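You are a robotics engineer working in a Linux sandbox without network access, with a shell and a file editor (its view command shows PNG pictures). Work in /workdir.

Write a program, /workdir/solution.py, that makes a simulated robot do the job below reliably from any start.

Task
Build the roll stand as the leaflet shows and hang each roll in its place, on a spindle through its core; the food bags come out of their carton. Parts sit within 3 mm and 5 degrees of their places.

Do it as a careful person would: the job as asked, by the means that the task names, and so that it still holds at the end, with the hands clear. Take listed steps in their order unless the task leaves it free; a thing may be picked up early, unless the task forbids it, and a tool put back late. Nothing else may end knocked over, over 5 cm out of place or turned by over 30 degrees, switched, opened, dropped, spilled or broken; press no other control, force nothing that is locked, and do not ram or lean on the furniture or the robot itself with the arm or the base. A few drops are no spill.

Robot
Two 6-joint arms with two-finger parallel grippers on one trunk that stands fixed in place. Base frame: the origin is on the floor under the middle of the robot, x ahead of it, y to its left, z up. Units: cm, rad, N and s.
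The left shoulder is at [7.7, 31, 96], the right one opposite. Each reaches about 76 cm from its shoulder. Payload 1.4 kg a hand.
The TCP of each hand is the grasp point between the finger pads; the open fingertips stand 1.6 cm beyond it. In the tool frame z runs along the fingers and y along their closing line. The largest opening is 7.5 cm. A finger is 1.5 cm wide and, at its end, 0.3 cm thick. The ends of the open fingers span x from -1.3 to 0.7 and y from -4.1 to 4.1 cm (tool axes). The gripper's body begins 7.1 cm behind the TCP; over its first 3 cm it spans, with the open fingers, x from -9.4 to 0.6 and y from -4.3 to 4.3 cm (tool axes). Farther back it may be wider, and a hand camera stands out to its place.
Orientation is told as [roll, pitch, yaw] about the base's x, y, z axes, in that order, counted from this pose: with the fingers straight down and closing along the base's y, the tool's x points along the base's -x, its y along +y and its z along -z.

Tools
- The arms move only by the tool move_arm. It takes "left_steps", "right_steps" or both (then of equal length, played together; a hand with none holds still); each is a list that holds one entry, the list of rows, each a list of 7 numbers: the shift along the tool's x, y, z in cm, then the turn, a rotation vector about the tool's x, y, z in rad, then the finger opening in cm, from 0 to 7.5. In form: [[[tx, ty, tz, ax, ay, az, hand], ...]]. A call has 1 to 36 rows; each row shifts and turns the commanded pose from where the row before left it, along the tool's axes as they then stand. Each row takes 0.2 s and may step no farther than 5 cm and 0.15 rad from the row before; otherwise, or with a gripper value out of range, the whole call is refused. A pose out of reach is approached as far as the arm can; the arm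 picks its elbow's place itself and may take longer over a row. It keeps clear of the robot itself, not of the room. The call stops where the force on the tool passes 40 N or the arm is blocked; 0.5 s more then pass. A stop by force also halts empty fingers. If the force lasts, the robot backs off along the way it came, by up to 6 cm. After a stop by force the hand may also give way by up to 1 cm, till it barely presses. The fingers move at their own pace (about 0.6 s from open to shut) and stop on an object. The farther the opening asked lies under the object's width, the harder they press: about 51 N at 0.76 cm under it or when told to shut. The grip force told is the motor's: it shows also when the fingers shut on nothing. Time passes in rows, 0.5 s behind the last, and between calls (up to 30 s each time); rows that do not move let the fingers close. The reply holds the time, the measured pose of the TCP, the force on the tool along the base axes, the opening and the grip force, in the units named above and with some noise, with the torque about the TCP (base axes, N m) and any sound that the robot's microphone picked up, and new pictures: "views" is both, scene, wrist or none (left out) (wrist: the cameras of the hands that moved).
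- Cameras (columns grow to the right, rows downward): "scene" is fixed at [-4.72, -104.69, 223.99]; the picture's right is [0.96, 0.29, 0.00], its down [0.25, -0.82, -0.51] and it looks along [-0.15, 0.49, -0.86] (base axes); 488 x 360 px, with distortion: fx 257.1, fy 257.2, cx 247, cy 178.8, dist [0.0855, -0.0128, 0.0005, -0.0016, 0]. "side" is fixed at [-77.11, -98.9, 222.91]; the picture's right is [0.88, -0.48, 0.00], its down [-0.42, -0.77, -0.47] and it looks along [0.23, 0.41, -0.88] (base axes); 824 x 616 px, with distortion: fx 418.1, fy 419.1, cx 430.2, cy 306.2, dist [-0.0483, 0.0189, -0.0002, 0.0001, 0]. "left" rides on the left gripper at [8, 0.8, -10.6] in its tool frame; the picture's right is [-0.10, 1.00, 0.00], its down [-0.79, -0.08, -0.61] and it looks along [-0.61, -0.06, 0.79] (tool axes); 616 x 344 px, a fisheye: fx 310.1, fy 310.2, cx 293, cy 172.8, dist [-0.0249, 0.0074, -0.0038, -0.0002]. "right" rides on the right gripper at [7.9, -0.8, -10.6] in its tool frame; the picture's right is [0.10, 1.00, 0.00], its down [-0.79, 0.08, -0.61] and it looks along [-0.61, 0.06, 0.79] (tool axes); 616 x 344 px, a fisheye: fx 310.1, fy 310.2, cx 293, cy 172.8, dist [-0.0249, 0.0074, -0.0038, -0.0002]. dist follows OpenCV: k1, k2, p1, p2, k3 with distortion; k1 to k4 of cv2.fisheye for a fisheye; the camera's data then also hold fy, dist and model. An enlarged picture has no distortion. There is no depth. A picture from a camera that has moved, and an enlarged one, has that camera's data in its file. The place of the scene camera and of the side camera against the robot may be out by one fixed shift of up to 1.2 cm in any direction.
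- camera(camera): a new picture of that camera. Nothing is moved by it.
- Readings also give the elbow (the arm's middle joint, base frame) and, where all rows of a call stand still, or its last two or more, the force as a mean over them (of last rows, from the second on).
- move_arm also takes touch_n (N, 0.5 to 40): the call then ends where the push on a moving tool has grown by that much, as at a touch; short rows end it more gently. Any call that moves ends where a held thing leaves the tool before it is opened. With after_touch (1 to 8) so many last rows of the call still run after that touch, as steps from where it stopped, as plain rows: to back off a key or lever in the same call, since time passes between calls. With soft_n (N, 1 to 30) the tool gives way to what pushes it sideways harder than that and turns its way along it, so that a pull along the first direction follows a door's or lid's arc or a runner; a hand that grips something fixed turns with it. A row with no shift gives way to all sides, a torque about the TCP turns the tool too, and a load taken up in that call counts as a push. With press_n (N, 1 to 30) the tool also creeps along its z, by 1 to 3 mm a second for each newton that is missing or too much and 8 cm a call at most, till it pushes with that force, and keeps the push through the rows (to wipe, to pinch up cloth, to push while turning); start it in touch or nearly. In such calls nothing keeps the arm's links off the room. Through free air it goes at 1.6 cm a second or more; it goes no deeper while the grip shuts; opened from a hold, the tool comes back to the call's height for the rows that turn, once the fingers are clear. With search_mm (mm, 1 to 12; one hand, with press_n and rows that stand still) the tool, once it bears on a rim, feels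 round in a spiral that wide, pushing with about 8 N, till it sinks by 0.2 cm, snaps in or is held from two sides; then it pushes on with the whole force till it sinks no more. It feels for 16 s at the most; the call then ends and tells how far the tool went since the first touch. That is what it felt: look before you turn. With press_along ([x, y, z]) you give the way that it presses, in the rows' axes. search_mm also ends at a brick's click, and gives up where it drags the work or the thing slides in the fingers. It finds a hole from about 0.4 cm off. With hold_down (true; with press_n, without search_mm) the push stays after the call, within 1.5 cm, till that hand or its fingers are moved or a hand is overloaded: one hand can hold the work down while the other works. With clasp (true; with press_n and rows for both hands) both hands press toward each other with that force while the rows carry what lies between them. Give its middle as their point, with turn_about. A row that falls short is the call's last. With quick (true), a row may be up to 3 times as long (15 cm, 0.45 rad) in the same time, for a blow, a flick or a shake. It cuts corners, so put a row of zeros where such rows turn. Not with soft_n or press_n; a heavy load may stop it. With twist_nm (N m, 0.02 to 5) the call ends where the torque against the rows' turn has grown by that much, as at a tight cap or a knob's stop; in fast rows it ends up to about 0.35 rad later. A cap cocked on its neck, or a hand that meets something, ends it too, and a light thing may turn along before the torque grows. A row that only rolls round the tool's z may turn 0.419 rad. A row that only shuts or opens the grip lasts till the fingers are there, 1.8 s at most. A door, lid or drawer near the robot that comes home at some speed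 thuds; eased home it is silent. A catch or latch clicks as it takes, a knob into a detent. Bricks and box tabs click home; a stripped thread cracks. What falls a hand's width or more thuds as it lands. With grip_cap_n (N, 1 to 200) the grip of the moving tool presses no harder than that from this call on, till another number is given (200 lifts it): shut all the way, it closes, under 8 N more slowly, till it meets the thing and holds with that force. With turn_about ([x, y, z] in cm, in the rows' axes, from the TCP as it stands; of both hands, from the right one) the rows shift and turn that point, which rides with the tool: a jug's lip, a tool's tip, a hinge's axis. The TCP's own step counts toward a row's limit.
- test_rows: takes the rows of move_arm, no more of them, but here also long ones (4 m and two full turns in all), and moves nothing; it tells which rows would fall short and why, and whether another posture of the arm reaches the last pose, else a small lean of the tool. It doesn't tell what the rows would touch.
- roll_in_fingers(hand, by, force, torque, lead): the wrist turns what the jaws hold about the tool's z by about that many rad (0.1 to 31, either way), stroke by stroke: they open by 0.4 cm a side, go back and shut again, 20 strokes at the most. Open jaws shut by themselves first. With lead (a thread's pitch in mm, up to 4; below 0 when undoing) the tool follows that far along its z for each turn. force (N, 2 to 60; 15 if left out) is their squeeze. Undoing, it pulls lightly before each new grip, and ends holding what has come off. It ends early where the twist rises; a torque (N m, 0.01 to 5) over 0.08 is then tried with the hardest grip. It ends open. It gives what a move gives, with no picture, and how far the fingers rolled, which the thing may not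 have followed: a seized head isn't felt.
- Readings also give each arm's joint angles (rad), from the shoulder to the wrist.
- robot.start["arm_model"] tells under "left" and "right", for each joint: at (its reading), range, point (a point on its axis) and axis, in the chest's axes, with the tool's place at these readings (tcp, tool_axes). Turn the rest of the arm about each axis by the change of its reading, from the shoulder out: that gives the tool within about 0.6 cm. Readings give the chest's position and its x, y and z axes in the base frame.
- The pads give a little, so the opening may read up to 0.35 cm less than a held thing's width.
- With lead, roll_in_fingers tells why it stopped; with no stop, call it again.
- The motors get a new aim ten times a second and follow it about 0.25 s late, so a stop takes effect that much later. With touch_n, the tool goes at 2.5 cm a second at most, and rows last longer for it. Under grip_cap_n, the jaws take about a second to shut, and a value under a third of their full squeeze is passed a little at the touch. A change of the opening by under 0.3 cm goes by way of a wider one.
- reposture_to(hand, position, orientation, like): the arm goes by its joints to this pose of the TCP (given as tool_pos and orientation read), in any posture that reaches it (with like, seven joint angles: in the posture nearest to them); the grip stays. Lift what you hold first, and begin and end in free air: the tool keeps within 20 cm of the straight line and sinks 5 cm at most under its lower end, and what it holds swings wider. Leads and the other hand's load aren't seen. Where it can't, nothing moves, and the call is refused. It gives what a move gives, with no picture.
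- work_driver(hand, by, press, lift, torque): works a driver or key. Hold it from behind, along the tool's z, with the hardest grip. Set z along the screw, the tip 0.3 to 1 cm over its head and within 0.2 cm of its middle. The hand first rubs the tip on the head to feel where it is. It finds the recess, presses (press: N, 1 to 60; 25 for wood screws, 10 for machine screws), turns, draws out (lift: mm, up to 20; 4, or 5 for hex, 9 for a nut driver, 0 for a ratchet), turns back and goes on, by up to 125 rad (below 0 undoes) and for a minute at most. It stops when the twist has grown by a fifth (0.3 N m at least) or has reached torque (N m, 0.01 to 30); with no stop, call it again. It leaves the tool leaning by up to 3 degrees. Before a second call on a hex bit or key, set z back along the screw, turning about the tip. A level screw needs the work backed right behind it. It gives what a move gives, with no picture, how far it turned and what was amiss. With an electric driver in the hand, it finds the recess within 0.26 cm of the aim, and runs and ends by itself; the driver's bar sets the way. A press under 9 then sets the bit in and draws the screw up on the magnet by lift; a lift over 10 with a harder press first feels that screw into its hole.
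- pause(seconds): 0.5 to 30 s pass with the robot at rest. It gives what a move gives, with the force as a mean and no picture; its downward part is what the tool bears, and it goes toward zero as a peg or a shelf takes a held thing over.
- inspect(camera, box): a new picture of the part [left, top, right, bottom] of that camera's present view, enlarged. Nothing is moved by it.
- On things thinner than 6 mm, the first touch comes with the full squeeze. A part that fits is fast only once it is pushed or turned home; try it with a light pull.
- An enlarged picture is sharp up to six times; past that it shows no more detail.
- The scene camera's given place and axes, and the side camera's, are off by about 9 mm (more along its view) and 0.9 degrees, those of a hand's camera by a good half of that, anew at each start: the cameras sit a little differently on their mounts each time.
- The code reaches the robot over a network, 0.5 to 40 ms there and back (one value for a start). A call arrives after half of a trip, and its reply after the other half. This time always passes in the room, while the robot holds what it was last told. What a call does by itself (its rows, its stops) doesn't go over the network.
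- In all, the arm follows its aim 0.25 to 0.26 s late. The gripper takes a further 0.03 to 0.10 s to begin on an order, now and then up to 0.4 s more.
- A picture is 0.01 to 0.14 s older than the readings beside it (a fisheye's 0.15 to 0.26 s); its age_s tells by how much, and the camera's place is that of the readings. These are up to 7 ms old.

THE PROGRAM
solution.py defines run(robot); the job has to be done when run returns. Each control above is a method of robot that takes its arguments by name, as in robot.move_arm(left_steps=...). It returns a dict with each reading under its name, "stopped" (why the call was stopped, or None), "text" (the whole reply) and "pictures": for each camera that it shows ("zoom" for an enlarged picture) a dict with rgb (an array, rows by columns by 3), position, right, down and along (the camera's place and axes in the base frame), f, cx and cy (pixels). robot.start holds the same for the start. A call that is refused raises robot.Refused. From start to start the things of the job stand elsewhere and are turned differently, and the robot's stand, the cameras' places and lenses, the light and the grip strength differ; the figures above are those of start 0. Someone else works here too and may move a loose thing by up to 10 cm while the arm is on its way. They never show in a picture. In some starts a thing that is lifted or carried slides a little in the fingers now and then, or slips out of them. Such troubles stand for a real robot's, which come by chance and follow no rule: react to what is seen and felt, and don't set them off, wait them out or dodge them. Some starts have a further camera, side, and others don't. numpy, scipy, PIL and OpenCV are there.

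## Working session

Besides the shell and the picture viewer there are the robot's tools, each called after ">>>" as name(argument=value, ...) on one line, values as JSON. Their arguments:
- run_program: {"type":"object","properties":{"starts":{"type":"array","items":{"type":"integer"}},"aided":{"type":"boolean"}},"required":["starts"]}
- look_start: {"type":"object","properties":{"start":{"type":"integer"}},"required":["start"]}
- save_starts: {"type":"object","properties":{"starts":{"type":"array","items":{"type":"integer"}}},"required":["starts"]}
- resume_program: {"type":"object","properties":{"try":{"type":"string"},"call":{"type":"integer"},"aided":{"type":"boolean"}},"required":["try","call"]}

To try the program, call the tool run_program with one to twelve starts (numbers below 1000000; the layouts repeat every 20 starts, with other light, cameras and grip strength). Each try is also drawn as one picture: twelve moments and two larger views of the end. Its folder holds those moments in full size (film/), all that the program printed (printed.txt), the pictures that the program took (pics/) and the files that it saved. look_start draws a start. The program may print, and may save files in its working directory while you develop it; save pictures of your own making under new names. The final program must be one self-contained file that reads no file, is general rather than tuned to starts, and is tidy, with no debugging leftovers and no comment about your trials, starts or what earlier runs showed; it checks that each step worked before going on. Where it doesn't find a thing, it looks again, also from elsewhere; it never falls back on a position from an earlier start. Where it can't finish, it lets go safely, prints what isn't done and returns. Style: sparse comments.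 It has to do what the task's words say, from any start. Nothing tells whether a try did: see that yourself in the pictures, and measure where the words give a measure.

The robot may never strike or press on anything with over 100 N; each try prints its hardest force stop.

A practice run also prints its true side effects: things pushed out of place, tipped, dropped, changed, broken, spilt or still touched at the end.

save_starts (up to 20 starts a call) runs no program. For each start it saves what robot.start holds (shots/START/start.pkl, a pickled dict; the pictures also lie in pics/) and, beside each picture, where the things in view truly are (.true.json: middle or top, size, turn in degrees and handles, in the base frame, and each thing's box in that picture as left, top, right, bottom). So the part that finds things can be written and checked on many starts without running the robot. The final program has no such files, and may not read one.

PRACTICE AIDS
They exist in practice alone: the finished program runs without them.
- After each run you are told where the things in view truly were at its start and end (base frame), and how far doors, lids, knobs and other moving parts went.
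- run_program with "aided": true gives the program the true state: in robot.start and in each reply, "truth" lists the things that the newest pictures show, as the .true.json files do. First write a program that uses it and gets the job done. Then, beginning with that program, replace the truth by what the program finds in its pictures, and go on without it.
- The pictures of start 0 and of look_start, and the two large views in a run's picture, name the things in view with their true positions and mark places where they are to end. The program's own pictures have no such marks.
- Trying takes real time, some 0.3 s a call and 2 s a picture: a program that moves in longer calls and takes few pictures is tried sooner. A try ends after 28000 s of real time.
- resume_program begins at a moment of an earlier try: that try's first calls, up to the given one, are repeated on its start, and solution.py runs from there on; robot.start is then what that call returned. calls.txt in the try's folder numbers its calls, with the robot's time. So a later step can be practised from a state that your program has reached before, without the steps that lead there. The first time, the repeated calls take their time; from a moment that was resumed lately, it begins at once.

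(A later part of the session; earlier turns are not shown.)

```bash
cd /workdir && cat src/f_sight.py
```

```text
# ---------------------------------------------------------------- finding

# How unsure a part's pose is: when it has just been seen, when it may have been nudged, and when it has been found.
SEEN = spread(0.06, 0.06, 0.02, 0.05, 0.05, 0.2)
NUDGED = spread(0.35, 0.3, 0.06, 0.2, 0.2, 1.2)
FOUND = spread(0.9, 0.5, 0.06, 0.2, 0.2, 2.0)
ROLLING = spread(0, 0, 0.1, 0, 0.5, 0)
GRIPPED = spread(0.3, 0.08, 0.3, 0.8, 2.0, 0.7)
REGIONS = [(-20, 14, -58, -34), (-20, 16, -42, -14), (-17, 17, -17, 17), (-17, 17, 14, 44), (-17, 20, 38, 57),
           (12, 36, 0, 44)]
CELL = 0.4
TABLE_X, TABLE_Y = np.arange(-26, 40, CELL), np.arange(-66, 61, CELL)


def racked(board):
    """The parts that the board's racks hold."""
    places = [("panel", PANEL, RACK_PANELS, 0.3), ("rail", RAIL, RACK_RAILS, 0.8), ("spindle", SPINDLE, RACK_SPINDLES, 1.8)]
    return [Part(name, shape, shift(0, y, z), board) for name, shape, ys, z in places for y in ys]


def laid_out(board):
    """The loose things at the places that the board has for them."""
    rolls = [Part(name, shape, shift(0, CRADLES[name], shape.radius), board) for name, shape in ROLLS.items()]
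    return [Part("base", BASE, shift(), board), Part("carton", CARTON, shift(0.3, CRADLES["white"]), board)] + rolls[:3]


def loosened(part, cov):
    """A round part has no turn about its axis to find, but may lie a little higher or lower."""
    if not isinstance(part.shape, Rod):
        return cov
    return (cov + ROLLING) * np.outer([1, 1, 1, 0, 1, 1], [1, 1, 1, 0, 1, 1])


def likeness(part, views, parts):
    """How far the pixels that should show a part have its colour, up to 1. White is told from silver by its light."""
    colours, lights = [np.zeros(1)], [np.zeros(1)]
    for view in views:
        uv = view.grid(4).reshape(-1, 2)
        uv = uv[cast(view.pose, view.rays(uv), [part])[1] == 0]
        uv = uv[cast(view.pose, view.rays(uv), [part] + parts + view.blockers)[1] == 0]
        colours.append(sample(view.colours, uv) @ (AKIN[np.unique(part.shape.colours)].max(0) > 0.55))
        green = view.rgb[view.colours[..., GREEN] > 0.7]
        if len(green) > 500:
            lights.append(sample(view.rgb, uv)[:, 1] / np.percentile(green[:, 1], 70))
    white = np.clip((np.percentile(np.concatenate(lights), 30) - 0.9) / 0.35, 0, 1)
    return min(1, np.concatenate(colours).mean() / 0.5) * {"white": white, "silver": 1 - white}.get(part.name, 1)


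class Watcher(Cell):
    """Finds the things, and keeps track of them and of the hands."""

    def __init__(self, robot):
        super().__init__(robot)
        self.recent = []

    def forget(self, part):
        super().forget(part)
        self.recent = []

    def parts(self):
        return self.still() + self.limbs(*self.hands)

    def named(self, name):
        return [thing for thing in self.things if thing.name == name]

    def shoot(self, *hands, balance=False):
        rows = {hand.name + "_steps": [[[0.0] * 6 + [hand.opening]]] for hand in hands}
        pictures = self.call("move_arm", views="wrist", **rows)["pictures"]
        for hand in hands:
            self.check_hold(hand)
            hand.gains = white_balance(pictures[hand.name]) if balance else hand.gains
        return [View(pictures[hand.name], hand.camera, hand.gains) for hand in hands]

    def look(self, hands, loose=(), views=None):
        """Fits the hands and the loose parts to new pictures; loose tells what is unsure beyond the usual."""
        views = views or self.shoot(*hands)
        wanted, loose = [self.board] + self.things, dict(loose)
        shown = [thing for thing in self.things if thing.doubt is not None and any(
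            view.shows(apply(inv(view.pose) @ thing.pose, thing.shape.skin)).any() for view in views)]
        doubts = {thing: loosened(thing, loose.get(thing, thing.doubt)) for thing in shown + list(loose)}
        fit = Fit(views, self.parts(), wanted, {**{hand: hand.doubt() for hand in hands}, **doubts})
        fit.good = True
        for hand, view in zip(hands, views):
            count, share = fit.support([part for part in wanted if not part.rides(hand)], view)
            if count > 30 and share > 0.5:
                hand.learn(fit.doubt(hand))
            else:
                fit.good = False
        for thing in doubts:
            count, share = fit.support([part for part in self.things if part.rides(thing)])
            if share > 0.5 and count > 15 and (fit.good or thing in loose):
                thing.doubt = fit.doubt(thing) + SEEN
            elif thing not in loose:
                fit.undo(thing)
        return fit

    def vantage(self, hand, groups, span=(19, 32), margin=3.0, steep=0.5, unlike=(), avoid=()):
        """The tool pose from which this hand's camera sees each group of points best."""
        points = np.vstack(groups)
        share = block_diag(*[np.full((len(group), 1), 1 / len(group)) for group in groups])
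        middle, count = points.mean(0), 3000
        bearing = np.arctan2(*(middle - hand.shoulder())[1::-1])
        yaw, tip, lean = RANDOM.uniform((-1.9, -0.6, -0.4), (1.9, 0.6, 0.9), (count, 3)).T
        poses = turn(Z, bearing + yaw) @ turn(X, tip) @ turn(Y, -lean) @ FINGERS_DOWN
        aim = hand.lens.rays(hand.lens.centre + RANDOM.uniform((-190, -125), (190, -10), (count, 2)))
        seen = apply(hand.camera.place, aim * RANDOM.uniform(*span, (count, 1)))
        poses[:, :3, 3] = middle - np.einsum("nij,nj->ni", poses[:, :3, :3], seen)
        q, room = hand.solve(poses)
        keep = (room > 0.06) & (poses[:, 2, 3] > BOARD_Z + margin)
        poses, q = np.concatenate([hand.pose[None], poses[keep]]), np.vstack([hand.q, q[keep]])
        eyes = poses @ hand.camera.place
        p = apply(inv(eyes), points)
        worth = hand.lens.shows(p, 12) * np.minimum(1.0, span[0] / np.linalg.norm(p, axis=2))
        worth *= np.clip(unit(eyes[:, None, :3, 3] - points)[..., 2] / steep, 0, 1) ** 3
        worth *= in_sight(hand.camera.pose, p.reshape(-1, 3), self.limbs(hand)).reshape(worth.shape)
        toil = 0.002 * np.linalg.norm((q - hand.q) * JOINT_LEVERS, axis=1)
        for eye in unlike:
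            toil += 0.6 * np.exp(-np.linalg.norm(eyes[:, :3, 3] - eye[:3, 3], axis=1) / 10)

        def merit(k):
            return np.log(worth[k] @ share + 0.02).mean(-1) - toil[k]

        order = []
        for some in np.array_split(np.argsort(-merit(np.arange(len(q)))), len(q) // 150 + 1):
            if len(order) < 50:
                some = some[self.gaps(hand, q[some], parts=self.limbs(self.other(hand)) + list(avoid), far=4.5) > 4]
                order += list(some[self.gaps(hand, q[some], parts=self.still(), far=margin + 0.5) > margin])
        if not order:
            raise Trouble(f"the {hand.name} camera has no place to look from")
        order = order[:70]
        screens = self.still() + self.limbs(self.other(hand))
        for k in order:
            worth[k] *= in_sight(eyes[k], p[k], screens)
        return poses[order[np.argmax(merit(order))]]

    def watch(self, hand, groups, **options):
        goal = self.vantage(hand, groups, **options)
        if apart(goal, hand.pose) > 0.1:
            self.go(hand, goal)

    def patch(self, x0, x1, y0, y1):
        """Points over a part of the table, given in the board's axes."""
        x, y = grid(np.linspace(x0, x1, 5), np.linspace(y0, y1, 6))
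        return apply(self.board.pose, np.c_[x, y, np.full(len(x), 3.0)])

    def calibrate(self, hand, view):
        """Finds how the camera sits on its mount, from the outline of the fingers. Tells whether it did."""
        marks = outline(view, hand.body, hand.fingers)
        points = apply(inv(view.pose), marks["point"])
        out = 2.5 * marks["normal"] * marks["lit"][:, None]
        light = np.log(view.rgb.mean(-1) + 8)

        def contrast(d):
            uv = view.pixels(points - d[:, None])
            return np.tanh(sample(light, uv + out) - sample(light, uv - out)).mean(1)

        hand.camera.place = hand.camera.place @ along(climb(contrast, [1.8] * 3))
        uv = outline(view, hand.body, hand.fingers)["uv"]
        (left, top), (right, bottom) = np.clip([uv.min(0) - 12, uv.max(0) + 12], 0, view.size).astype(int).tolist()
        views = [view]
        for side in ([left, top, (left + right) // 2, bottom], [(left + right) // 2, top, right, bottom]):
            zoom = self.robot.inspect(camera=hand.name, box=side)["pictures"]["zoom"]
            views.append(View(zoom, hand.camera, hand.gains))
        fit = Fit(views, hand.body, hand.fingers, {hand.camera: spread(0.15, 0.15, 0.3, 0.1, 0.1, 0.4)})
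        return fit.support(hand.fingers)[1] > 0.65

    def sight_board(self, hand, view, guess, widths):
        """Roughly where the board lies and how the camera is tilted, by the colours; and how well they match."""
        eye, uv = view.pose, view.grid(9).reshape(-1, 2)
        rays = view.rays(uv)
        keep = np.isinf(cast(eye, rays, self.limbs(*self.hands))[0]) & (rays @ eye[2, :3] < -0.25) & (rays[:, 2] > 0.5)
        rays, seen = rays[keep], sample(view.colours, uv[keep]).argmax(1)
        ahead = eye[:3, :3] @ unit(np.array([0, -0.3, 1]))
        pivot = along(eye[:3, 3] + ahead * (BOARD_Z - eye[2, 3]) / ahead[2])
        nominal = Part("board", BOARD, shift())
        fixed = [nominal, Part("leaflet", LEAFLET, shift())] + racked(nominal)
        spots = np.column_stack(grid(np.arange(-30, 50, 0.8), np.arange(-80, 80, 0.8), 0.0))

        def chances(source, scene):
            colour = cast(along(source), unit(spots - source), scene)[2].reshape(100, 200)
            return (AKIN / AKIN.sum(1, keepdims=True))[np.where(colour == OTHER, GREY, colour)]

        def score(d):
            camera = inv(nudge(pivot, d) @ inv(pivot) @ guess) @ eye
            slant = rays @ np.swapaxes(camera[:, :3, :3], 1, 2)
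            ground = camera[:, None, :2, 3] - slant[..., :2] / slant[..., 2:] * camera[:, None, 2:3, 3]
            cell = np.clip(((ground - spots[0, :2]) / 0.8).round(), 0, (99, 199)).astype(int)
            return odds[cell[..., 0], cell[..., 1], seen].mean(1)

        for blur, widths in ((2.5, [*widths[:2], 0.1, 0.01, 0.01, widths[2]]), (1.2, [4, 4, 2.5, 0.1, 0.1, 0.1]),
                             (0.7, [2, 2, 1.5, 0.05, 0.05, 0.05])):
            bare, full = (chances((inv(guess) @ eye)[:3, 3], scene) for scene in (fixed, fixed + laid_out(nominal)))
            loose = cv2.GaussianBlur(np.maximum(full - bare, 0), (0, 0), 4)
            chance = cv2.GaussianBlur(bare, (0, 0), blur) * (1 - loose.sum(-1, keepdims=True)) + loose
            odds = np.log(chance + 0.02)
            best = climb(score, widths)
            merit, guess = score(best[None])[0], nudge(pivot, best) @ inv(pivot) @ guess
        level = nudge(along(eye[:3, 3]), np.r_[0, 0, 0, np.cross(guess[:3, 2], Z)]) @ along(-eye[:3, 3])
        board = flat_pose(*(level @ guess)[:2, 3], BOARD_Z, heading(level @ guess))
        return board, board @ inv(guess) @ eye, merit

    def take_bearings(self, hand, first):
        """Calibrates a camera and ties its hand to the board. The first hand also fixes the board's place."""
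        self.jaws(hand, 6.0)
        tried, calibrated = [], False
        for _ in range(5):
            strip = [self.patch(-17, 14, y, y + 30) for y in (-45, -15, 15)]
            self.watch(hand, strip, span=(36, 48), margin=7.0, steep=0.7, unlike=tried)
            view, = self.shoot(hand, balance=True)
            calibrated = calibrated or self.calibrate(hand, view)
            board, eye, _ = self.sight_board(hand, view, self.board.pose, (6, 6, 0.12))
            self.board.place = board if first else self.board.place
            before, prior = (hand.mean, hand.cov), hand.doubt()
            hand.place = self.board.pose @ inv(board) @ eye @ inv(hand.camera.place)
            hand.learn(0.25 * prior)
            fit = self.look([hand], views=[view])
            tried.append(view.freeze(self.limbs(*self.hands)).pose)
            if calibrated and fit.good and fit.support([self.board] + self.things)[1] > 0.65:
                return view
            hand.mean, hand.cov = before
        raise Trouble(f"the {hand.name} camera does not find the board")

    def traces(self, views, height):
        """From above, what the known things leave unexplained: colours, and edges as doubled angles."""
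        x, y = grid(TABLE_X, TABLE_Y)
        spots = apply(self.board.pose, np.c_[x, y, self.ground(x, y) + height])
        total, weights = 0, 0.01
        for view in views:
            uv = view.grid(3)
            which = cast(view.pose, view.rays(uv).reshape(-1, 3), self.still() + view.blockers)[1].reshape(uv.shape[:2])
            free = sum(cv2.erode(np.float32(which == k), np.ones((3, 3))) for k, part in enumerate(self.still())
                       if part.name in ("board", "table"))
            p = apply(inv(view.pose), spots).reshape(len(TABLE_X), -1, 3)
            uv, far = view.pixels(p), np.linalg.norm(p, axis=-1)
            weight = view.shows(p) * sample(free, (uv - 1) / 3) ** 2
            weight = (weight * ((view.pose[2, 3] - BOARD_Z - height) * 35 / far ** 2) ** 4)[..., None]
            a, b = np.gradient(np.log(sample(view.rgb, uv) + 20), axis=(0, 1))
            edges = np.stack([(a * a - b * b).sum(-1), 2 * (a * b).sum(-1)], -1)
            edges /= (a * a + b * b).sum(-1, keepdims=True) + 0.004
            total, weights = total + weight * np.dstack([edges, sample(view.colours, uv)]), weights + weight
        return np.float32(total / weights), np.float32(0.01 / weights[..., 0])

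    @staticmethod
    def ground(x, y):
        """The height of the board or the table, in the board's axes."""
        return np.where((x > BOARD.low[0]) & (abs(y) < BOARD.high[1]), 0, TABLE_Z - BOARD_Z)

    def likely_places(self, views, shape, count):
        """Poses in the board's axes at which something of this shape's size and colour seems to lie."""
        (length, width, height), middle = (shape.high - shape.low) / 2, (shape.high + shape.low) / 2
        traces, unseen = self.traces(views, height)
        colour = traces[..., 2:] @ AKIN[np.unique(shape.colours)].max(0) + 0.4 * unseen
        reach = int(np.hypot(length + 2, width + 2) / CELL)
        x, y = np.mgrid[-reach:reach + 1, -reach:reach + 1] * CELL
        angles, scores = np.arange(48) * np.pi / 48, []
        for angle in angles:
            u, v = x * np.cos(angle) + y * np.sin(angle), y * np.cos(angle) - x * np.sin(angle)
            lengthwise = -traces[..., 0] * np.cos(2 * angle, dtype="f") - traces[..., 1] * np.sin(2 * angle, dtype="f")

            def mean(image, mask):
                return cv2.filter2D(image, -1, np.float32(mask / mask.sum()), borderType=cv2.BORDER_CONSTANT)

            sides = [mean(lengthwise, (abs(u) < length) & (abs(v - s * (width + 0.1)) < 0.4)) for s in (-1, 1)]
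            ends = mean(-lengthwise, (abs(abs(u) - length) < 0.5) & (abs(v) < width))
            inside = mean(colour, (abs(u) < length) & (abs(v) < 0.85 * width))
            out = np.maximum((abs(u) - length) / 2, abs(v) - width - 0.2)
            scores.append(inside * (np.minimum(*sides) + 0.4 * ends + inside - mean(colour, (out > 0.2) & (out < 1))))
        scores, places = np.array(scores) * (TABLE_X > BOARD.low[0])[:, None], []
        for _ in range(count):
            k, i, j = np.unravel_index(scores.argmax(), scores.shape)
            scores[np.arange(k - 3, k + 4) % 48, max(i - 5, 0):i + 6, max(j - 5, 0):j + 6] = -9
            floor = self.ground(TABLE_X[i], TABLE_Y[j]) + height
            for flip in (0, np.pi)[:1 + (shape is CARTON)]:
                places.append(flat_pose(TABLE_X[i], TABLE_Y[j], floor, angles[k] + flip) @ along(-middle))
        return places

    def try_place(self, part, views, doubt):
        """Fits a part that is not among the known things; tells how well it shows there, up to about 1."""
        points = apply(part.pose, part.shape.skin)
        views = [view for view in views if view.shows(apply(inv(view.pose), points)).mean() > 0.15]
        views = sorted(views, key=lambda view: np.linalg.norm(view.pose[:3, 3] - part.pose[:3, 3]))[:3]
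        if not views:
            return 0.0
        doubts = {part: loosened(part, doubt), **{view.camera: spread(*[0.05] * 3, *[0.1] * 3) for view in views}}
        fit = Fit(views, self.still() + [part], [part], doubts)
        for view in views:
            fit.undo(view.camera)
        (count, share), (ends, end_share) = (fit.support([part], across=a, clear=0.2) for a in (False, True))
        part.doubt = fit.doubt(part) + 4 * SEEN
        merit = 0.7 * share * min(1, count / 30) + 0.3 * end_share * min(1, ends / 8)
        return merit * (0.5 + 0.5 * likeness(part, views, self.still()))

    def detect(self, name, shape, views, guesses=()):
        """Looks for a thing in these views, first at the guessed places. If it is there, it is added to the things."""
        best, found = 0.6, None
        for places in (lambda: guesses, lambda: self.likely_places(views, shape, 5)):
            for place in places():
                part = Part(name, shape, place, self.board)
                merit = self.try_place(part, views, FOUND)
                if merit > best:
                    best, found = merit, part
            if best > 0.8:
                break
        if found:
            self.things.append(found)
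        return found

    def scan(self, region):
        """Adds a view of this part of the table to the recent ones."""
        patch = self.patch(*region)
        hand = min(self.hands, key=lambda h: np.linalg.norm(patch.mean(0) - h.shoulder()) + 25 * bool(h.held))
        if not hand.held:
            self.jaws(hand, OPEN)
        self.make_room(hand, (along(patch.mean(0) + 15 * Z) @ FINGERS_DOWN)[None])
        self.watch(hand, [patch], span=(28, 44), margin=5.0, steep=0.85, unlike=[view.pose for view in self.recent])
        fit = self.look([hand])
        if fit.good:
            self.recent = self.recent[-5:] + [fit.views[0].freeze(self.limbs(*self.hands))]

    def find(self, name, shape, guesses):
        """Looks for a thing in the recent views, then from one place after another, outward from the first guess."""
        x, y = np.clip(guesses[0][:2, 3], (-6, -48), (12, 44))
        regions = sorted(REGIONS, key=lambda r: abs(np.mean(r[2:]) - y))
        for region in [(x - 16, x + 16, y - 13, y + 13)] * 2 + regions[:2] + regions + [None]:
            found = self.recent and self.detect(name, shape, self.recent, guesses)
            if found:
                return found
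            if region:
                self.scan(region)
        raise Trouble(f"the {name} is not to be found")

    def find_board(self):
        guess = flat_pose(47, 0, BOARD_Z, 0)
        sights = [self.sight_board(hand, hand.lens, guess, (22, 28, 0.25)) for hand in self.hands]
        self.board.place = max(sights, key=lambda sight: sight[2])[0]
        self.things = racked(self.board)
        self.recent = [self.take_bearings(self.left, True), self.take_bearings(self.right, False)]

    def place_trunk(self):
        """The room's axes are tied to the board; this puts the robot's body where the shoulders are in them."""
        left, right = self.left.shoulder(), self.right.shoulder()
        middle = (left + right - self.left.chain.points[0] - self.right.chain.points[0]) / 2
        self.trunk.place = flat_pose(*middle[:2], 0, np.arctan2(right[0] - left[0], left[1] - right[1]))
```

```bash
cd /workdir && cat src/g_skills.py src/h_job.py
```

```text
# ---------------------------------------------------------------- handling

TOUCH = 22
SQUEEZE = {"carton": 14, **dict.fromkeys(ROLLS, 35)}
LEANS = np.arange(-0.2, 0.91, 0.1)
EDGEWAYS = (-np.pi / 2, np.pi / 2)
NO_WAY = -np.inf, None


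def best_of(ways):
    return max(ways, key=lambda way: way[0])


def grips(xs, zs, leans, spins=0.0, best=(0.0, 0.2), weights=(0.06, 0.6)):
    """Tool poses across a part, in its axes, and what each costs for straying from the best x and lean.

    Both count forward, away from the hand's camera.
    """
    x, z, lean, flip, spin = grid(xs, zs, leans, (0, np.pi), spins)
    poses = turn(X, spin) @ turn(Z, flip) @ shift(x, 0, z) @ turn(Y, -lean) @ FINGERS_DOWN
    cost = weights[0] * abs(x - best[0]) + weights[1] * abs(lean - best[1]) + 0.4 * (z - z.min()) + 0.6 * abs(spin)
    return poses, cost


def usual_grips(part):
    if part.shape is PANEL:
        poses, cost = grips((-10.3, -6.5, -5.6, -4.7, -1.2, 0, 1.2, 4.7, 5.6), 0, LEANS, best=(1.5, 0.3), weights=(0.08, 0.6))
        return shift(z=panel_top(poses[:, 0, 3]) - 2.4) @ poses, cost
    if part.shape is RAIL:
        faces = grips(np.arange(-9, 9.1, 1.5), 2.1, LEANS)
        edges = grips(np.arange(-1.2, 1.3, 0.3), 0.2, (-0.1, 0, 0.1, 0.2), EDGEWAYS, best=(0, 0))
        return np.vstack([faces[0], shift(z=1.6) @ edges[0]]), np.r_[faces[1], edges[1] - 0.8]
    if part.shape is CARTON:
        return grips(np.arange(-4, 4.1, 1), 3.4, LEANS, best=(-2, 0.2))
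    if part.shape is SPINDLE:
        return grips(np.arange(-4, 4.1, 2), (0.4, 1.15), LEANS, (-0.4, 0, 0.4))
    return grips(np.arange(-8, 8.1, 1), 0.3, LEANS[:10], (-0.4, 0, 0.4), best=(-3, 0.4), weights=(0.1, 0.8))


def girth(part, grasps):
    """The part's width between the pads."""
    edgeways = (abs(grasps[..., 2, 1]) > 0.7) & (not isinstance(part.shape, Rod))
    return np.where(edgeways, part.shape.high[2], 2 * part.shape.high[1])


def backed(grasps, distance):
    """Grips drawn straight off the part."""
    away = unit(np.cross(grasps[..., :3, 1], X))
    away *= -np.sign((away * grasps[..., :3, 2]).sum(-1, keepdims=True))
    return along(away * np.asarray(distance)[..., None]) @ grasps


def ends_of(part):
    """Points on each end of a part."""
    skin = part.shape.skin
    return [apply(part.pose, skin[side * skin[:, 0] > 0.6 * part.shape.high[0]][::3]) for side in (-1, 1)]


def in_fingers(part):
    return carried(GRIPPED, part.place)


def upright_rod(pose):
    """A rod's pose with its z upward."""
    return along(pose[:3, 3]) @ pointing(pose[:3, 0])


class Worker(Watcher):
    """Picks things up, passes them from hand to hand and puts them down."""

    def around(self, part):
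        return [other for other in self.still() if not other.rides(part)]

    def ease(self, hand, part, places, grasps):
        """How well the hand gets at the part with each grip at each place: 1 is well, 0 is not at all."""
        places, grasps = np.broadcast_arrays(places, grasps)
        tools = places @ grasps
        ease = np.minimum(hand.reaches(tools, raised(tools, 6.5), places @ backed(grasps, 5)) / 0.12, 1)
        k = ease > 0
        if k.any():
            fingers = apply(tools[k], finger_skin(np.minimum(girth(part, grasps[k]) + 1.0, OPEN)))
            ease[k] = np.minimum(ease[k], clearance(fingers, self.around(part), far=0.4) / 0.4)
            k = ease > 0
        if k.any():
            ease[k] = np.minimum(ease[k], (self.gaps(hand, hand.solve(tools[k])[0], BODY_SKIN, self.around(part), 2.2) - 0.4) / 1.8)
        return ease

    def rate(self, hand, part, options, stages, enough=1):
        """The merit of each grip, up to 2; at least the best few are worked out. At each stage one pose has to serve."""
        grasps, cost = options
        room = np.min([np.ones(len(cost))] + [hand.reaches(stage[:, None] @ grasps).max(0) for stage in stages], axis=0)
        hope = np.where(room > 0.01, 2 * np.minimum(room / 0.12, 1) - cost, -np.inf)
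        order = np.argsort(-hope)[:np.isfinite(hope).sum()]
        merit = np.full(len(cost), -np.inf)
        for some in (order[k:k + 30] for k in range(0, len(order), 30)):
            if (merit > hope[some[0]]).sum() >= enough:
                break
            ease = np.minimum(clearance(apply(grasps[some], BODY_SKIN), [Part("", part.shape, shift())], far=1.4) - 0.4, 1)
            for stage in stages:
                k = ease > 0.12
                ease[k] = np.minimum(ease[k], self.ease(hand, part, stage[:, None], grasps[some[k]]).max(0))
            merit[some] = np.where(ease > 0.12, 2 * ease - cost[some], -np.inf)
        return merit

    def choose(self, hand, part, options, stages):
        """The merit of the best grip, and that grip."""
        merit = self.rate(hand, part, options, stages)
        return merit.max(), options[0][merit.argmax()]

    def recheck(self, hands, doubts):
        """Looks at parts and tells whether each is about where it was thought to be. Wider doubts get a second go."""
        views, movers = self.shoot(*hands), [*doubts, *hands]
        before = [mover.place for mover in movers]
        for scale in (1, 9):
            fit = self.look(hands, {part: scale * doubt for part, doubt in doubts.items()}, views)
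            if all(fit.shows(part) for part in doubts):
                return True
            for mover, place in zip(movers, before):
                mover.place = place
        return False

    def confirm(self, hand, part):
        """Makes sure of a part's pose, if need be from other places. Tells whether the hand has stayed put."""
        giver = self.other(hand)
        hands, doubts = ([hand, giver], {part: in_fingers(part)}) if giver.held is part else ([hand], {part: NUDGED})
        if part.holder in self.things:
            doubts[part.holder] = NUDGED
        if self.recheck(hands, doubts):
            return True
        eyes = [hand.camera.pose]
        for _ in range(2):
            self.watch(hand, ends_of(part), span=(22, 34), steep=0.8, unlike=eyes)
            eyes.append(hand.camera.pose)
            if self.recheck(hands, doubts):
                return False
        if giver.held is not part:
            self.forget(part.holder if part.holder in self.things else part)
        raise Trouble(f"the {part.name} is not where it was")

    def opening_for(self, hand, part, grasp):
        """The opening that leaves the fingers as far from the part as from its neighbours."""
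        plays = np.arange(1.0, 3.6, 0.5)
        openings = np.minimum(girth(part, grasp) + plays, OPEN)
        others = self.around(part) + [p for p in self.limbs(self.other(hand)) if not p.rides(part)]
        return openings[np.argmax(np.minimum(plays / 2, clearance(apply(part.pose @ grasp, finger_skin(openings)), others)))]

    def take(self, hand, part, grasp):
        """Looks at the part from just off it, comes in and shuts the fingers on it."""
        def off(distance):
            return part.pose @ backed(grasp, distance)

        self.jaws(hand, OPEN)
        gaps = np.arange(2.0, 12.0, 0.5)
        free = clearance(apply(off(gaps), finger_skin(OPEN)), self.still()) > 1.3
        gap = gaps[np.argmax(free & (clearance(apply(off(gaps), finger_skin(0.0)), [part]) > 1.3))]
        self.go(hand, off(gap + 1))
        for _ in range(3):
            self.settle(hand, off(gap), 0.5)
            if not self.confirm(hand, part):
                self.go(hand, off(gap))
                self.look([hand], {part: SEEN})
                break
            if apart(hand.pose, off(gap), 10) < 1.2:
                break
        opening, width = self.opening_for(hand, part, grasp), girth(part, grasp)
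        self.jaws(hand, opening)
        self.settle(hand, off(gap - 0.8), 0.25)
        if self.slide(hand, off(0.15), touch_n=TOUCH):
            self.slide(hand, off(gap))
            raise Trouble(f"the fingers met something on their way to the {part.name}")
        self.settle(hand, off(0), 0.2, 5, way=(off(0) - off(1))[:3, 3])
        self.jaws(hand, 0, grip_cap_n=SQUEEZE.get(part.name, 200))
        if abs(hand.width + 0.1 - width) > 0.3 + 0.06 * width:
            self.jaws(hand, opening)
            self.slide(hand, off(gap))
            raise Trouble(f"the fingers did not close on the {part.name}")
        grasp = nudge(grasp, offset(grasp, inv(part.pose) @ hand.pose) * (1, 0, 1, 0, 1, 0))
        part.holder, part.place, part.doubt = hand, inv(grasp), SEEN
        hand.held, hand.girth, self.recent = part, width, []

    def lift(self, hand):
        """Raises the held part till it is free."""
        part, heights = hand.held, np.arange(2.5, 9.0, 0.5)
        free = clearance(apply(raised(part.pose, heights), part.shape.skin), self.still()) > 1.5
        if self.slide(hand, raised(hand.pose, heights[np.argmax(free)] + 0.5), touch_n=30):
            raise Trouble(f"the {part.name} is caught")

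    def let_go(self, hand, holder):
        """Opens the fingers and draws them off the part, which stays with this holder."""
        part, hand.held, self.recent = hand.held, None, []
        grasp = inv(part.pose) @ hand.pose
        self.follow(hand, np.array([hand.q] * 2), 1.0, free=False)
        part.put(part.pose, holder)
        self.jaws(hand, self.opening_for(hand, part, grasp), grip_cap_n=200)
        poses = part.pose @ backed(grasp, np.arange(1.5, 9.0, 0.5))
        free = clearance(apply(poses, finger_skin(0.0)), self.still() + self.limbs(self.other(hand))) > 1.5
        if self.slide(hand, poses[np.argmax(free) if free.any() else 5], touch_n=TOUCH):
            raise Trouble(f"the {hand.name} hand is caught at the {part.name}")

    def carrying(self, hand, pose):
        """The tool pose that brings the held part to this pose."""
        return pose @ inv(hand.held.pose) @ hand.pose

    def put_down(self, hand, pose):
        """Sets the held part down at this pose on the board or the table."""
        part = hand.held
        self.go(hand, self.carrying(hand, raised(pose, 3.5)))
        self.look([hand], {part: in_fingers(part)})
        self.settle(hand, self.carrying(hand, raised(pose, 1.0)), 0.3)
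        self.slide(hand, self.carrying(hand, raised(pose, -0.1)), free=False, touch_n=TOUCH)
        if isinstance(part.shape, Rod):
            part.put(upright_rod(part.pose), hand)
        self.let_go(hand, self.board)
        part.doubt = NUDGED

    def meeting(self, first, second, merit):
        """A level frame in the air in which two hands can work together and which of their ways suits it, or None.

        Each of first and second is a hand with its tool poses in the frame's axes: a row of them for each way.
        """
        count = 20000
        x, y, z, yaw, spin = RANDOM.uniform((26, -22, 92, -np.pi, -1.5), (52, 22, 110, np.pi, 1.5), (count, 5)).T
        frames, way = flat_pose(x, y, z, yaw) @ turn(X, spin), RANDOM.integers(len(merit), size=count)
        k, room, toil = np.arange(count), np.full(count, 0.3), np.zeros(count)
        for hand, poses in (first, second):
            for step in range(poses.shape[1]):
                q, left = hand.solve(frames[k] @ poses[way[k], step])
                room[k] = np.minimum(room[k], left)
                toil[k] += 0.003 * np.linalg.norm((q - hand.q) * JOINT_LEVERS, axis=1) / poses.shape[1]
                toil[k] += 0.5 * (frames[k] @ poses[way[k], step])[:, 2, 2] / poses.shape[1]
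                k = k[room[k] > 0.08]
        (hand, poses), (other, others) = first, second
        for i in k[np.argsort(toil[k] - merit[way[k]] - 5 * room[k])][:300]:
            ghost = hand.ghost(frames[i] @ poses[way[i], 0])
            q, others_q = hand.solve(frames[i] @ poses[way[i]])[0], other.solve(frames[i] @ others[way[i]])[0]
            if (self.gaps(other, others_q, BODY_SKIN, ghost, 2.0).min() > 1.8 and all(
                    self.gaps(*arm, parts=self.still(), far=4.5).min() > 4 for arm in ((hand, q), (other, others_q)))):
                return frames[i], way[i]
        return None

    def plan_hand_over(self, giver, part, options, goals):
        """The merit and the steps of passing a part to the other hand, which has to reach the goals with it."""
        taker = self.other(giver)
        if giver.held is part:
            gives = inv(part.place)[None], np.full(1, 2.0)
        else:
            gives = usual_grips(part)[0], self.rate(giver, part, usual_grips(part), [part.pose[None]], np.inf)
        takes = options[0], self.rate(taker, part, options, goals, np.inf)
        pairs = np.column_stack(grid(*(np.flatnonzero(np.isfinite(merit)) for _, merit in (gives, takes))))
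        if taker.held or not len(pairs):
            return NO_WAY
        i, j = RANDOM.permutation(pairs)[:1200].T
        gripper = [Part("", p.shape, shift(y=side * 1.5)) for p, side in zip(giver.body, (-1, 1, 0, 0))]
        skin = np.vstack([finger_skin(OPEN), BODY_SKIN])[::2]
        gap = clearance(apply(inv(gives[0][i]) @ takes[0][j], skin), gripper, far=3.0)
        merit = np.where(gap > 1.5, 0.5 * (gives[1][i] - 2) + takes[1][j] + 0.4 * (gap - 3), -np.inf)
        k = np.argsort(-merit)[:min(np.isfinite(merit).sum(), 200)]
        gives, takes = gives[0][i[k]], takes[0][j[k]]
        found = len(k) and self.meeting((giver, gives[:, None]), (taker, backed(takes[:, None], (0, 7))), merit[k])
        if not found:
            return NO_WAY
        pose, way = found
        return merit[k[way]] - 0.4, [(giver, gives[way], None)] * (not giver.held) + [(taker, takes[way], pose)]

    def plan(self, part, options, goals, takers):
        """The best way to get a part into one of these hands with a grip that serves at the goals: merit and steps."""
        if part.holder in self.hands:
            if part.holder in takers and self.choose(part.holder, part, (inv(part.place)[None], np.zeros(1)), goals)[0] > 0:
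                return 2.0, []
            return self.plan_hand_over(part.holder, part, options, goals) if self.other(part.holder) in takers else NO_WAY
        ways = [NO_WAY]
        for hand in takers:
            merit, grasp = self.choose(hand, part, options, [part.pose[None], *goals])
            ways.append((merit, [(hand, grasp, None)]))
        if best_of(ways)[0] < 0.2:
            ways += [self.plan_hand_over(self.other(hand), part, options, goals) for hand in takers]
        return best_of(ways)

    def fetch(self, part, steps):
        """Each step is a hand, its grip, and where the other hand is to offer the part if that has it."""
        if steps is None:
            raise Trouble(f"no hand can bring the {part.name} to its place")
        for hand, grasp, pose in steps:
            giver = self.other(hand)
            if pose is None:
                self.take(hand, part, grasp)
                self.lift(hand)
            else:
                self.go(giver, self.carrying(giver, pose))
                self.take(hand, part, grasp)
                self.let_go(giver, hand)
        return part.holder


# ---------------------------------------------------------------- the stand

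class Seat:
    """A place in the stand, with the poses in the base's axes in which a part fills it.

    The part's ends, at the lever from its middle, meet the joint at the entry's height, and all of it is clear at depth.
    """

    def __init__(self, label, name, places, lever, entry, depth):
        self.label, self.name, self.places = label, name, places
        self.lever, self.entry, self.depth = lever, entry, depth
        self.part = None

    def tilted(self, first, second, x=0.0, first_y=0.0, second_y=0.0):
        """Poses beside the seated one, from the heights and sideways shifts of the part's -x end and +x end."""
        return (shift(x, (first_y + second_y) / 2, (first + second) / 2)
                @ turn(Z, (second_y - first_y) / (2 * self.lever)) @ turn(Y, (first - second) / (2 * self.lever)))

    def way_in(self):
        """One end feels its way in with a sideways sweep, then the other."""
        t = np.linspace(0, 1, 121)
        first = self.entry + np.interp(t, (0, 0.15, 0.5, 0.7), (0.45, -0.4, -0.55, -0.7))
        second = self.entry + np.interp(t, (0, 0.15, 0.5, 0.7, 1), (1.5, 0.65, 0.5, -0.4, -0.6))
        early, late = (np.interp(t, (a, a + 0.05, a + 0.15, a + 0.35), (0, 1, 1, 0)) for a in (0.13, 0.65))
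        sweep = 0.4 * np.sin(2 * np.pi * t / 0.15)
        if self.name == "panel":
            x = np.interp(t, (0.4, 0.55, 1), (0.45, -0.15, 0))
        else:
            x = 0.35 * (early + 0.5 * late) * np.sin(2 * np.pi * t / 0.1)
        return self.tilted(first, second, x, early * sweep, (early + late) * sweep)


ACROSS = turn(Z, [np.pi / 2, -np.pi / 2])


class Builder(Worker):
    """Puts the stand together."""

    def __init__(self, robot):
        super().__init__(robot)
        self.grooves = [Seat(f"{side} panel", "panel", shift(0, [y], FLOOR), 14, 1.0, 1.0)
                        for side, y in (("right", -GROOVE_Y), ("left", GROOVE_Y))]
        self.notches = [Seat(f"{end} rail", "rail", shift(x, 0, FLOOR + z - NOTCH) @ ACROSS, GROOVE_Y, NOTCH, 3.4)
                        for end, x, z in zip(("rear", "front"), (RAIL_X, -RAIL_X), RAIL_SEATS[::-1])]
        self.seats, self.base = self.grooves + self.notches, None

    def seat_of(self, part):
        return next((seat for seat in self.seats if seat.part is part), None)

    def take(self, hand, part, grasp):
        super().take(hand, part, grasp)
        if self.seat_of(part):
            self.seat_of(part).part = None

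    def align(self, hand, place, within, doubts):
        """Holds the part at this pose in the base's axes, as both cameras see it."""
        part = hand.held
        for _ in range(3):
            self.settle(hand, self.carrying(hand, self.base.pose @ place), within, 14)
            if not self.recheck([hand, self.other(hand)], doubts):
                raise Trouble(f"the {part.name} does not show over its place")
            if apart(part.pose, self.base.pose @ place, 14) < 2 * within:
                return

    def insert(self, hand, seat):
        part, observer, way = hand.held, self.other(hand), seat.way_in()
        place = seat.places[self.ease(hand, part, self.base.pose @ seat.places, inv(part.place)).argmax()]
        self.go(hand, self.carrying(hand, self.base.pose @ raised(place, seat.depth + 3)))
        x, z = grid((10.5, 12, 13.5), (-1, 1, 3))
        mouth = np.c_[x, 0 * x, z + seat.entry]
        self.watch(observer, [apply(self.base.pose @ place, mouth * (side, 1, 1) + (0, y, 0))
                              for side in (-1, 1) for y in (-0.6, 0.6)], span=(22, 36), steep=0.35,
                   avoid=hand.ghost(self.carrying(hand, self.base.pose @ place)))
        doubts = {part: in_fingers(part), self.base: NUDGED}
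        for aside in (0, 0.1, -0.1, 0.25, -0.25):
            aim = place @ shift(y=aside)
            self.align(hand, raised(aim @ way[0], seat.depth - seat.entry + 1.5), 0.5, doubts)
            self.align(hand, raised(aim @ way[0], seat.depth - seat.entry), 0.2, {part: 0.25 * doubts[part], self.base: 4 * SEEN})
            if self.enter(hand, seat, aim, doubts):
                self.let_go(hand, self.base)
                part.place, part.doubt, seat.part = place, None, part
                return
            self.slide(hand, raised(hand.pose, seat.depth + 1))
        raise Trouble(f"the {seat.label} does not go in")

    def enter(self, hand, seat, place, doubts):
        """Works the held part into its seat, and tells whether it is home."""
        part, hands = hand.held, [hand, self.other(hand)]

        def height():
            self.recheck(hands, doubts)
            miss = offset(self.base.pose @ place, part.pose)
            return miss[2] + seat.lever * abs(miss[4]) if np.hypot(*miss[:2]) < 0.7 else np.inf

        self.slide(hand, *self.carrying(hand, self.base.pose @ place @ seat.way_in()), pace=0.22, free=False)
        if height() > seat.entry - 0.15:
            return False
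        for push in (0.5, 1.2):
            t = np.linspace(0, 1, 25)
            z = np.interp(t, (0, 0.7), (seat.entry - 0.6, -push))
            way = seat.tilted(z, z, 0, *[0.15 * np.sin(4 * np.pi * t)] * 2)
            self.slide(hand, *self.carrying(hand, self.base.pose @ place @ way), pace=0.3, free=False)
            if height() < 0.35:
                return True
        return False

    def fill(self, seat, relay=None):
        """Fills a seat. If no hand gets a part there, the relay seat is filled and the other hand takes it from there."""
        parts = [part for part in self.named(seat.name) if not self.seat_of(part)]
        if relay and relay.part:
            parts.append(relay.part)
        ways = [(*NO_WAY, None)]
        for part in [part for part in parts if part.holder in self.hands] or parts:
            ways.append((*self.plan(part, usual_grips(part), [self.base.pose @ seat.places], self.hands), part))
            if ways[-1][0] > 1.2:
                break
        merit, steps, part = best_of(ways)
        if relay and not relay.part and (steps is None or (seat.name == "panel" and merit < 0.5)):
            return self.fill(relay)
        if steps is None:
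            raise Trouble(f"no hand can bring the {seat.label} to its place")
        self.insert(self.fetch(part, steps), seat)
```

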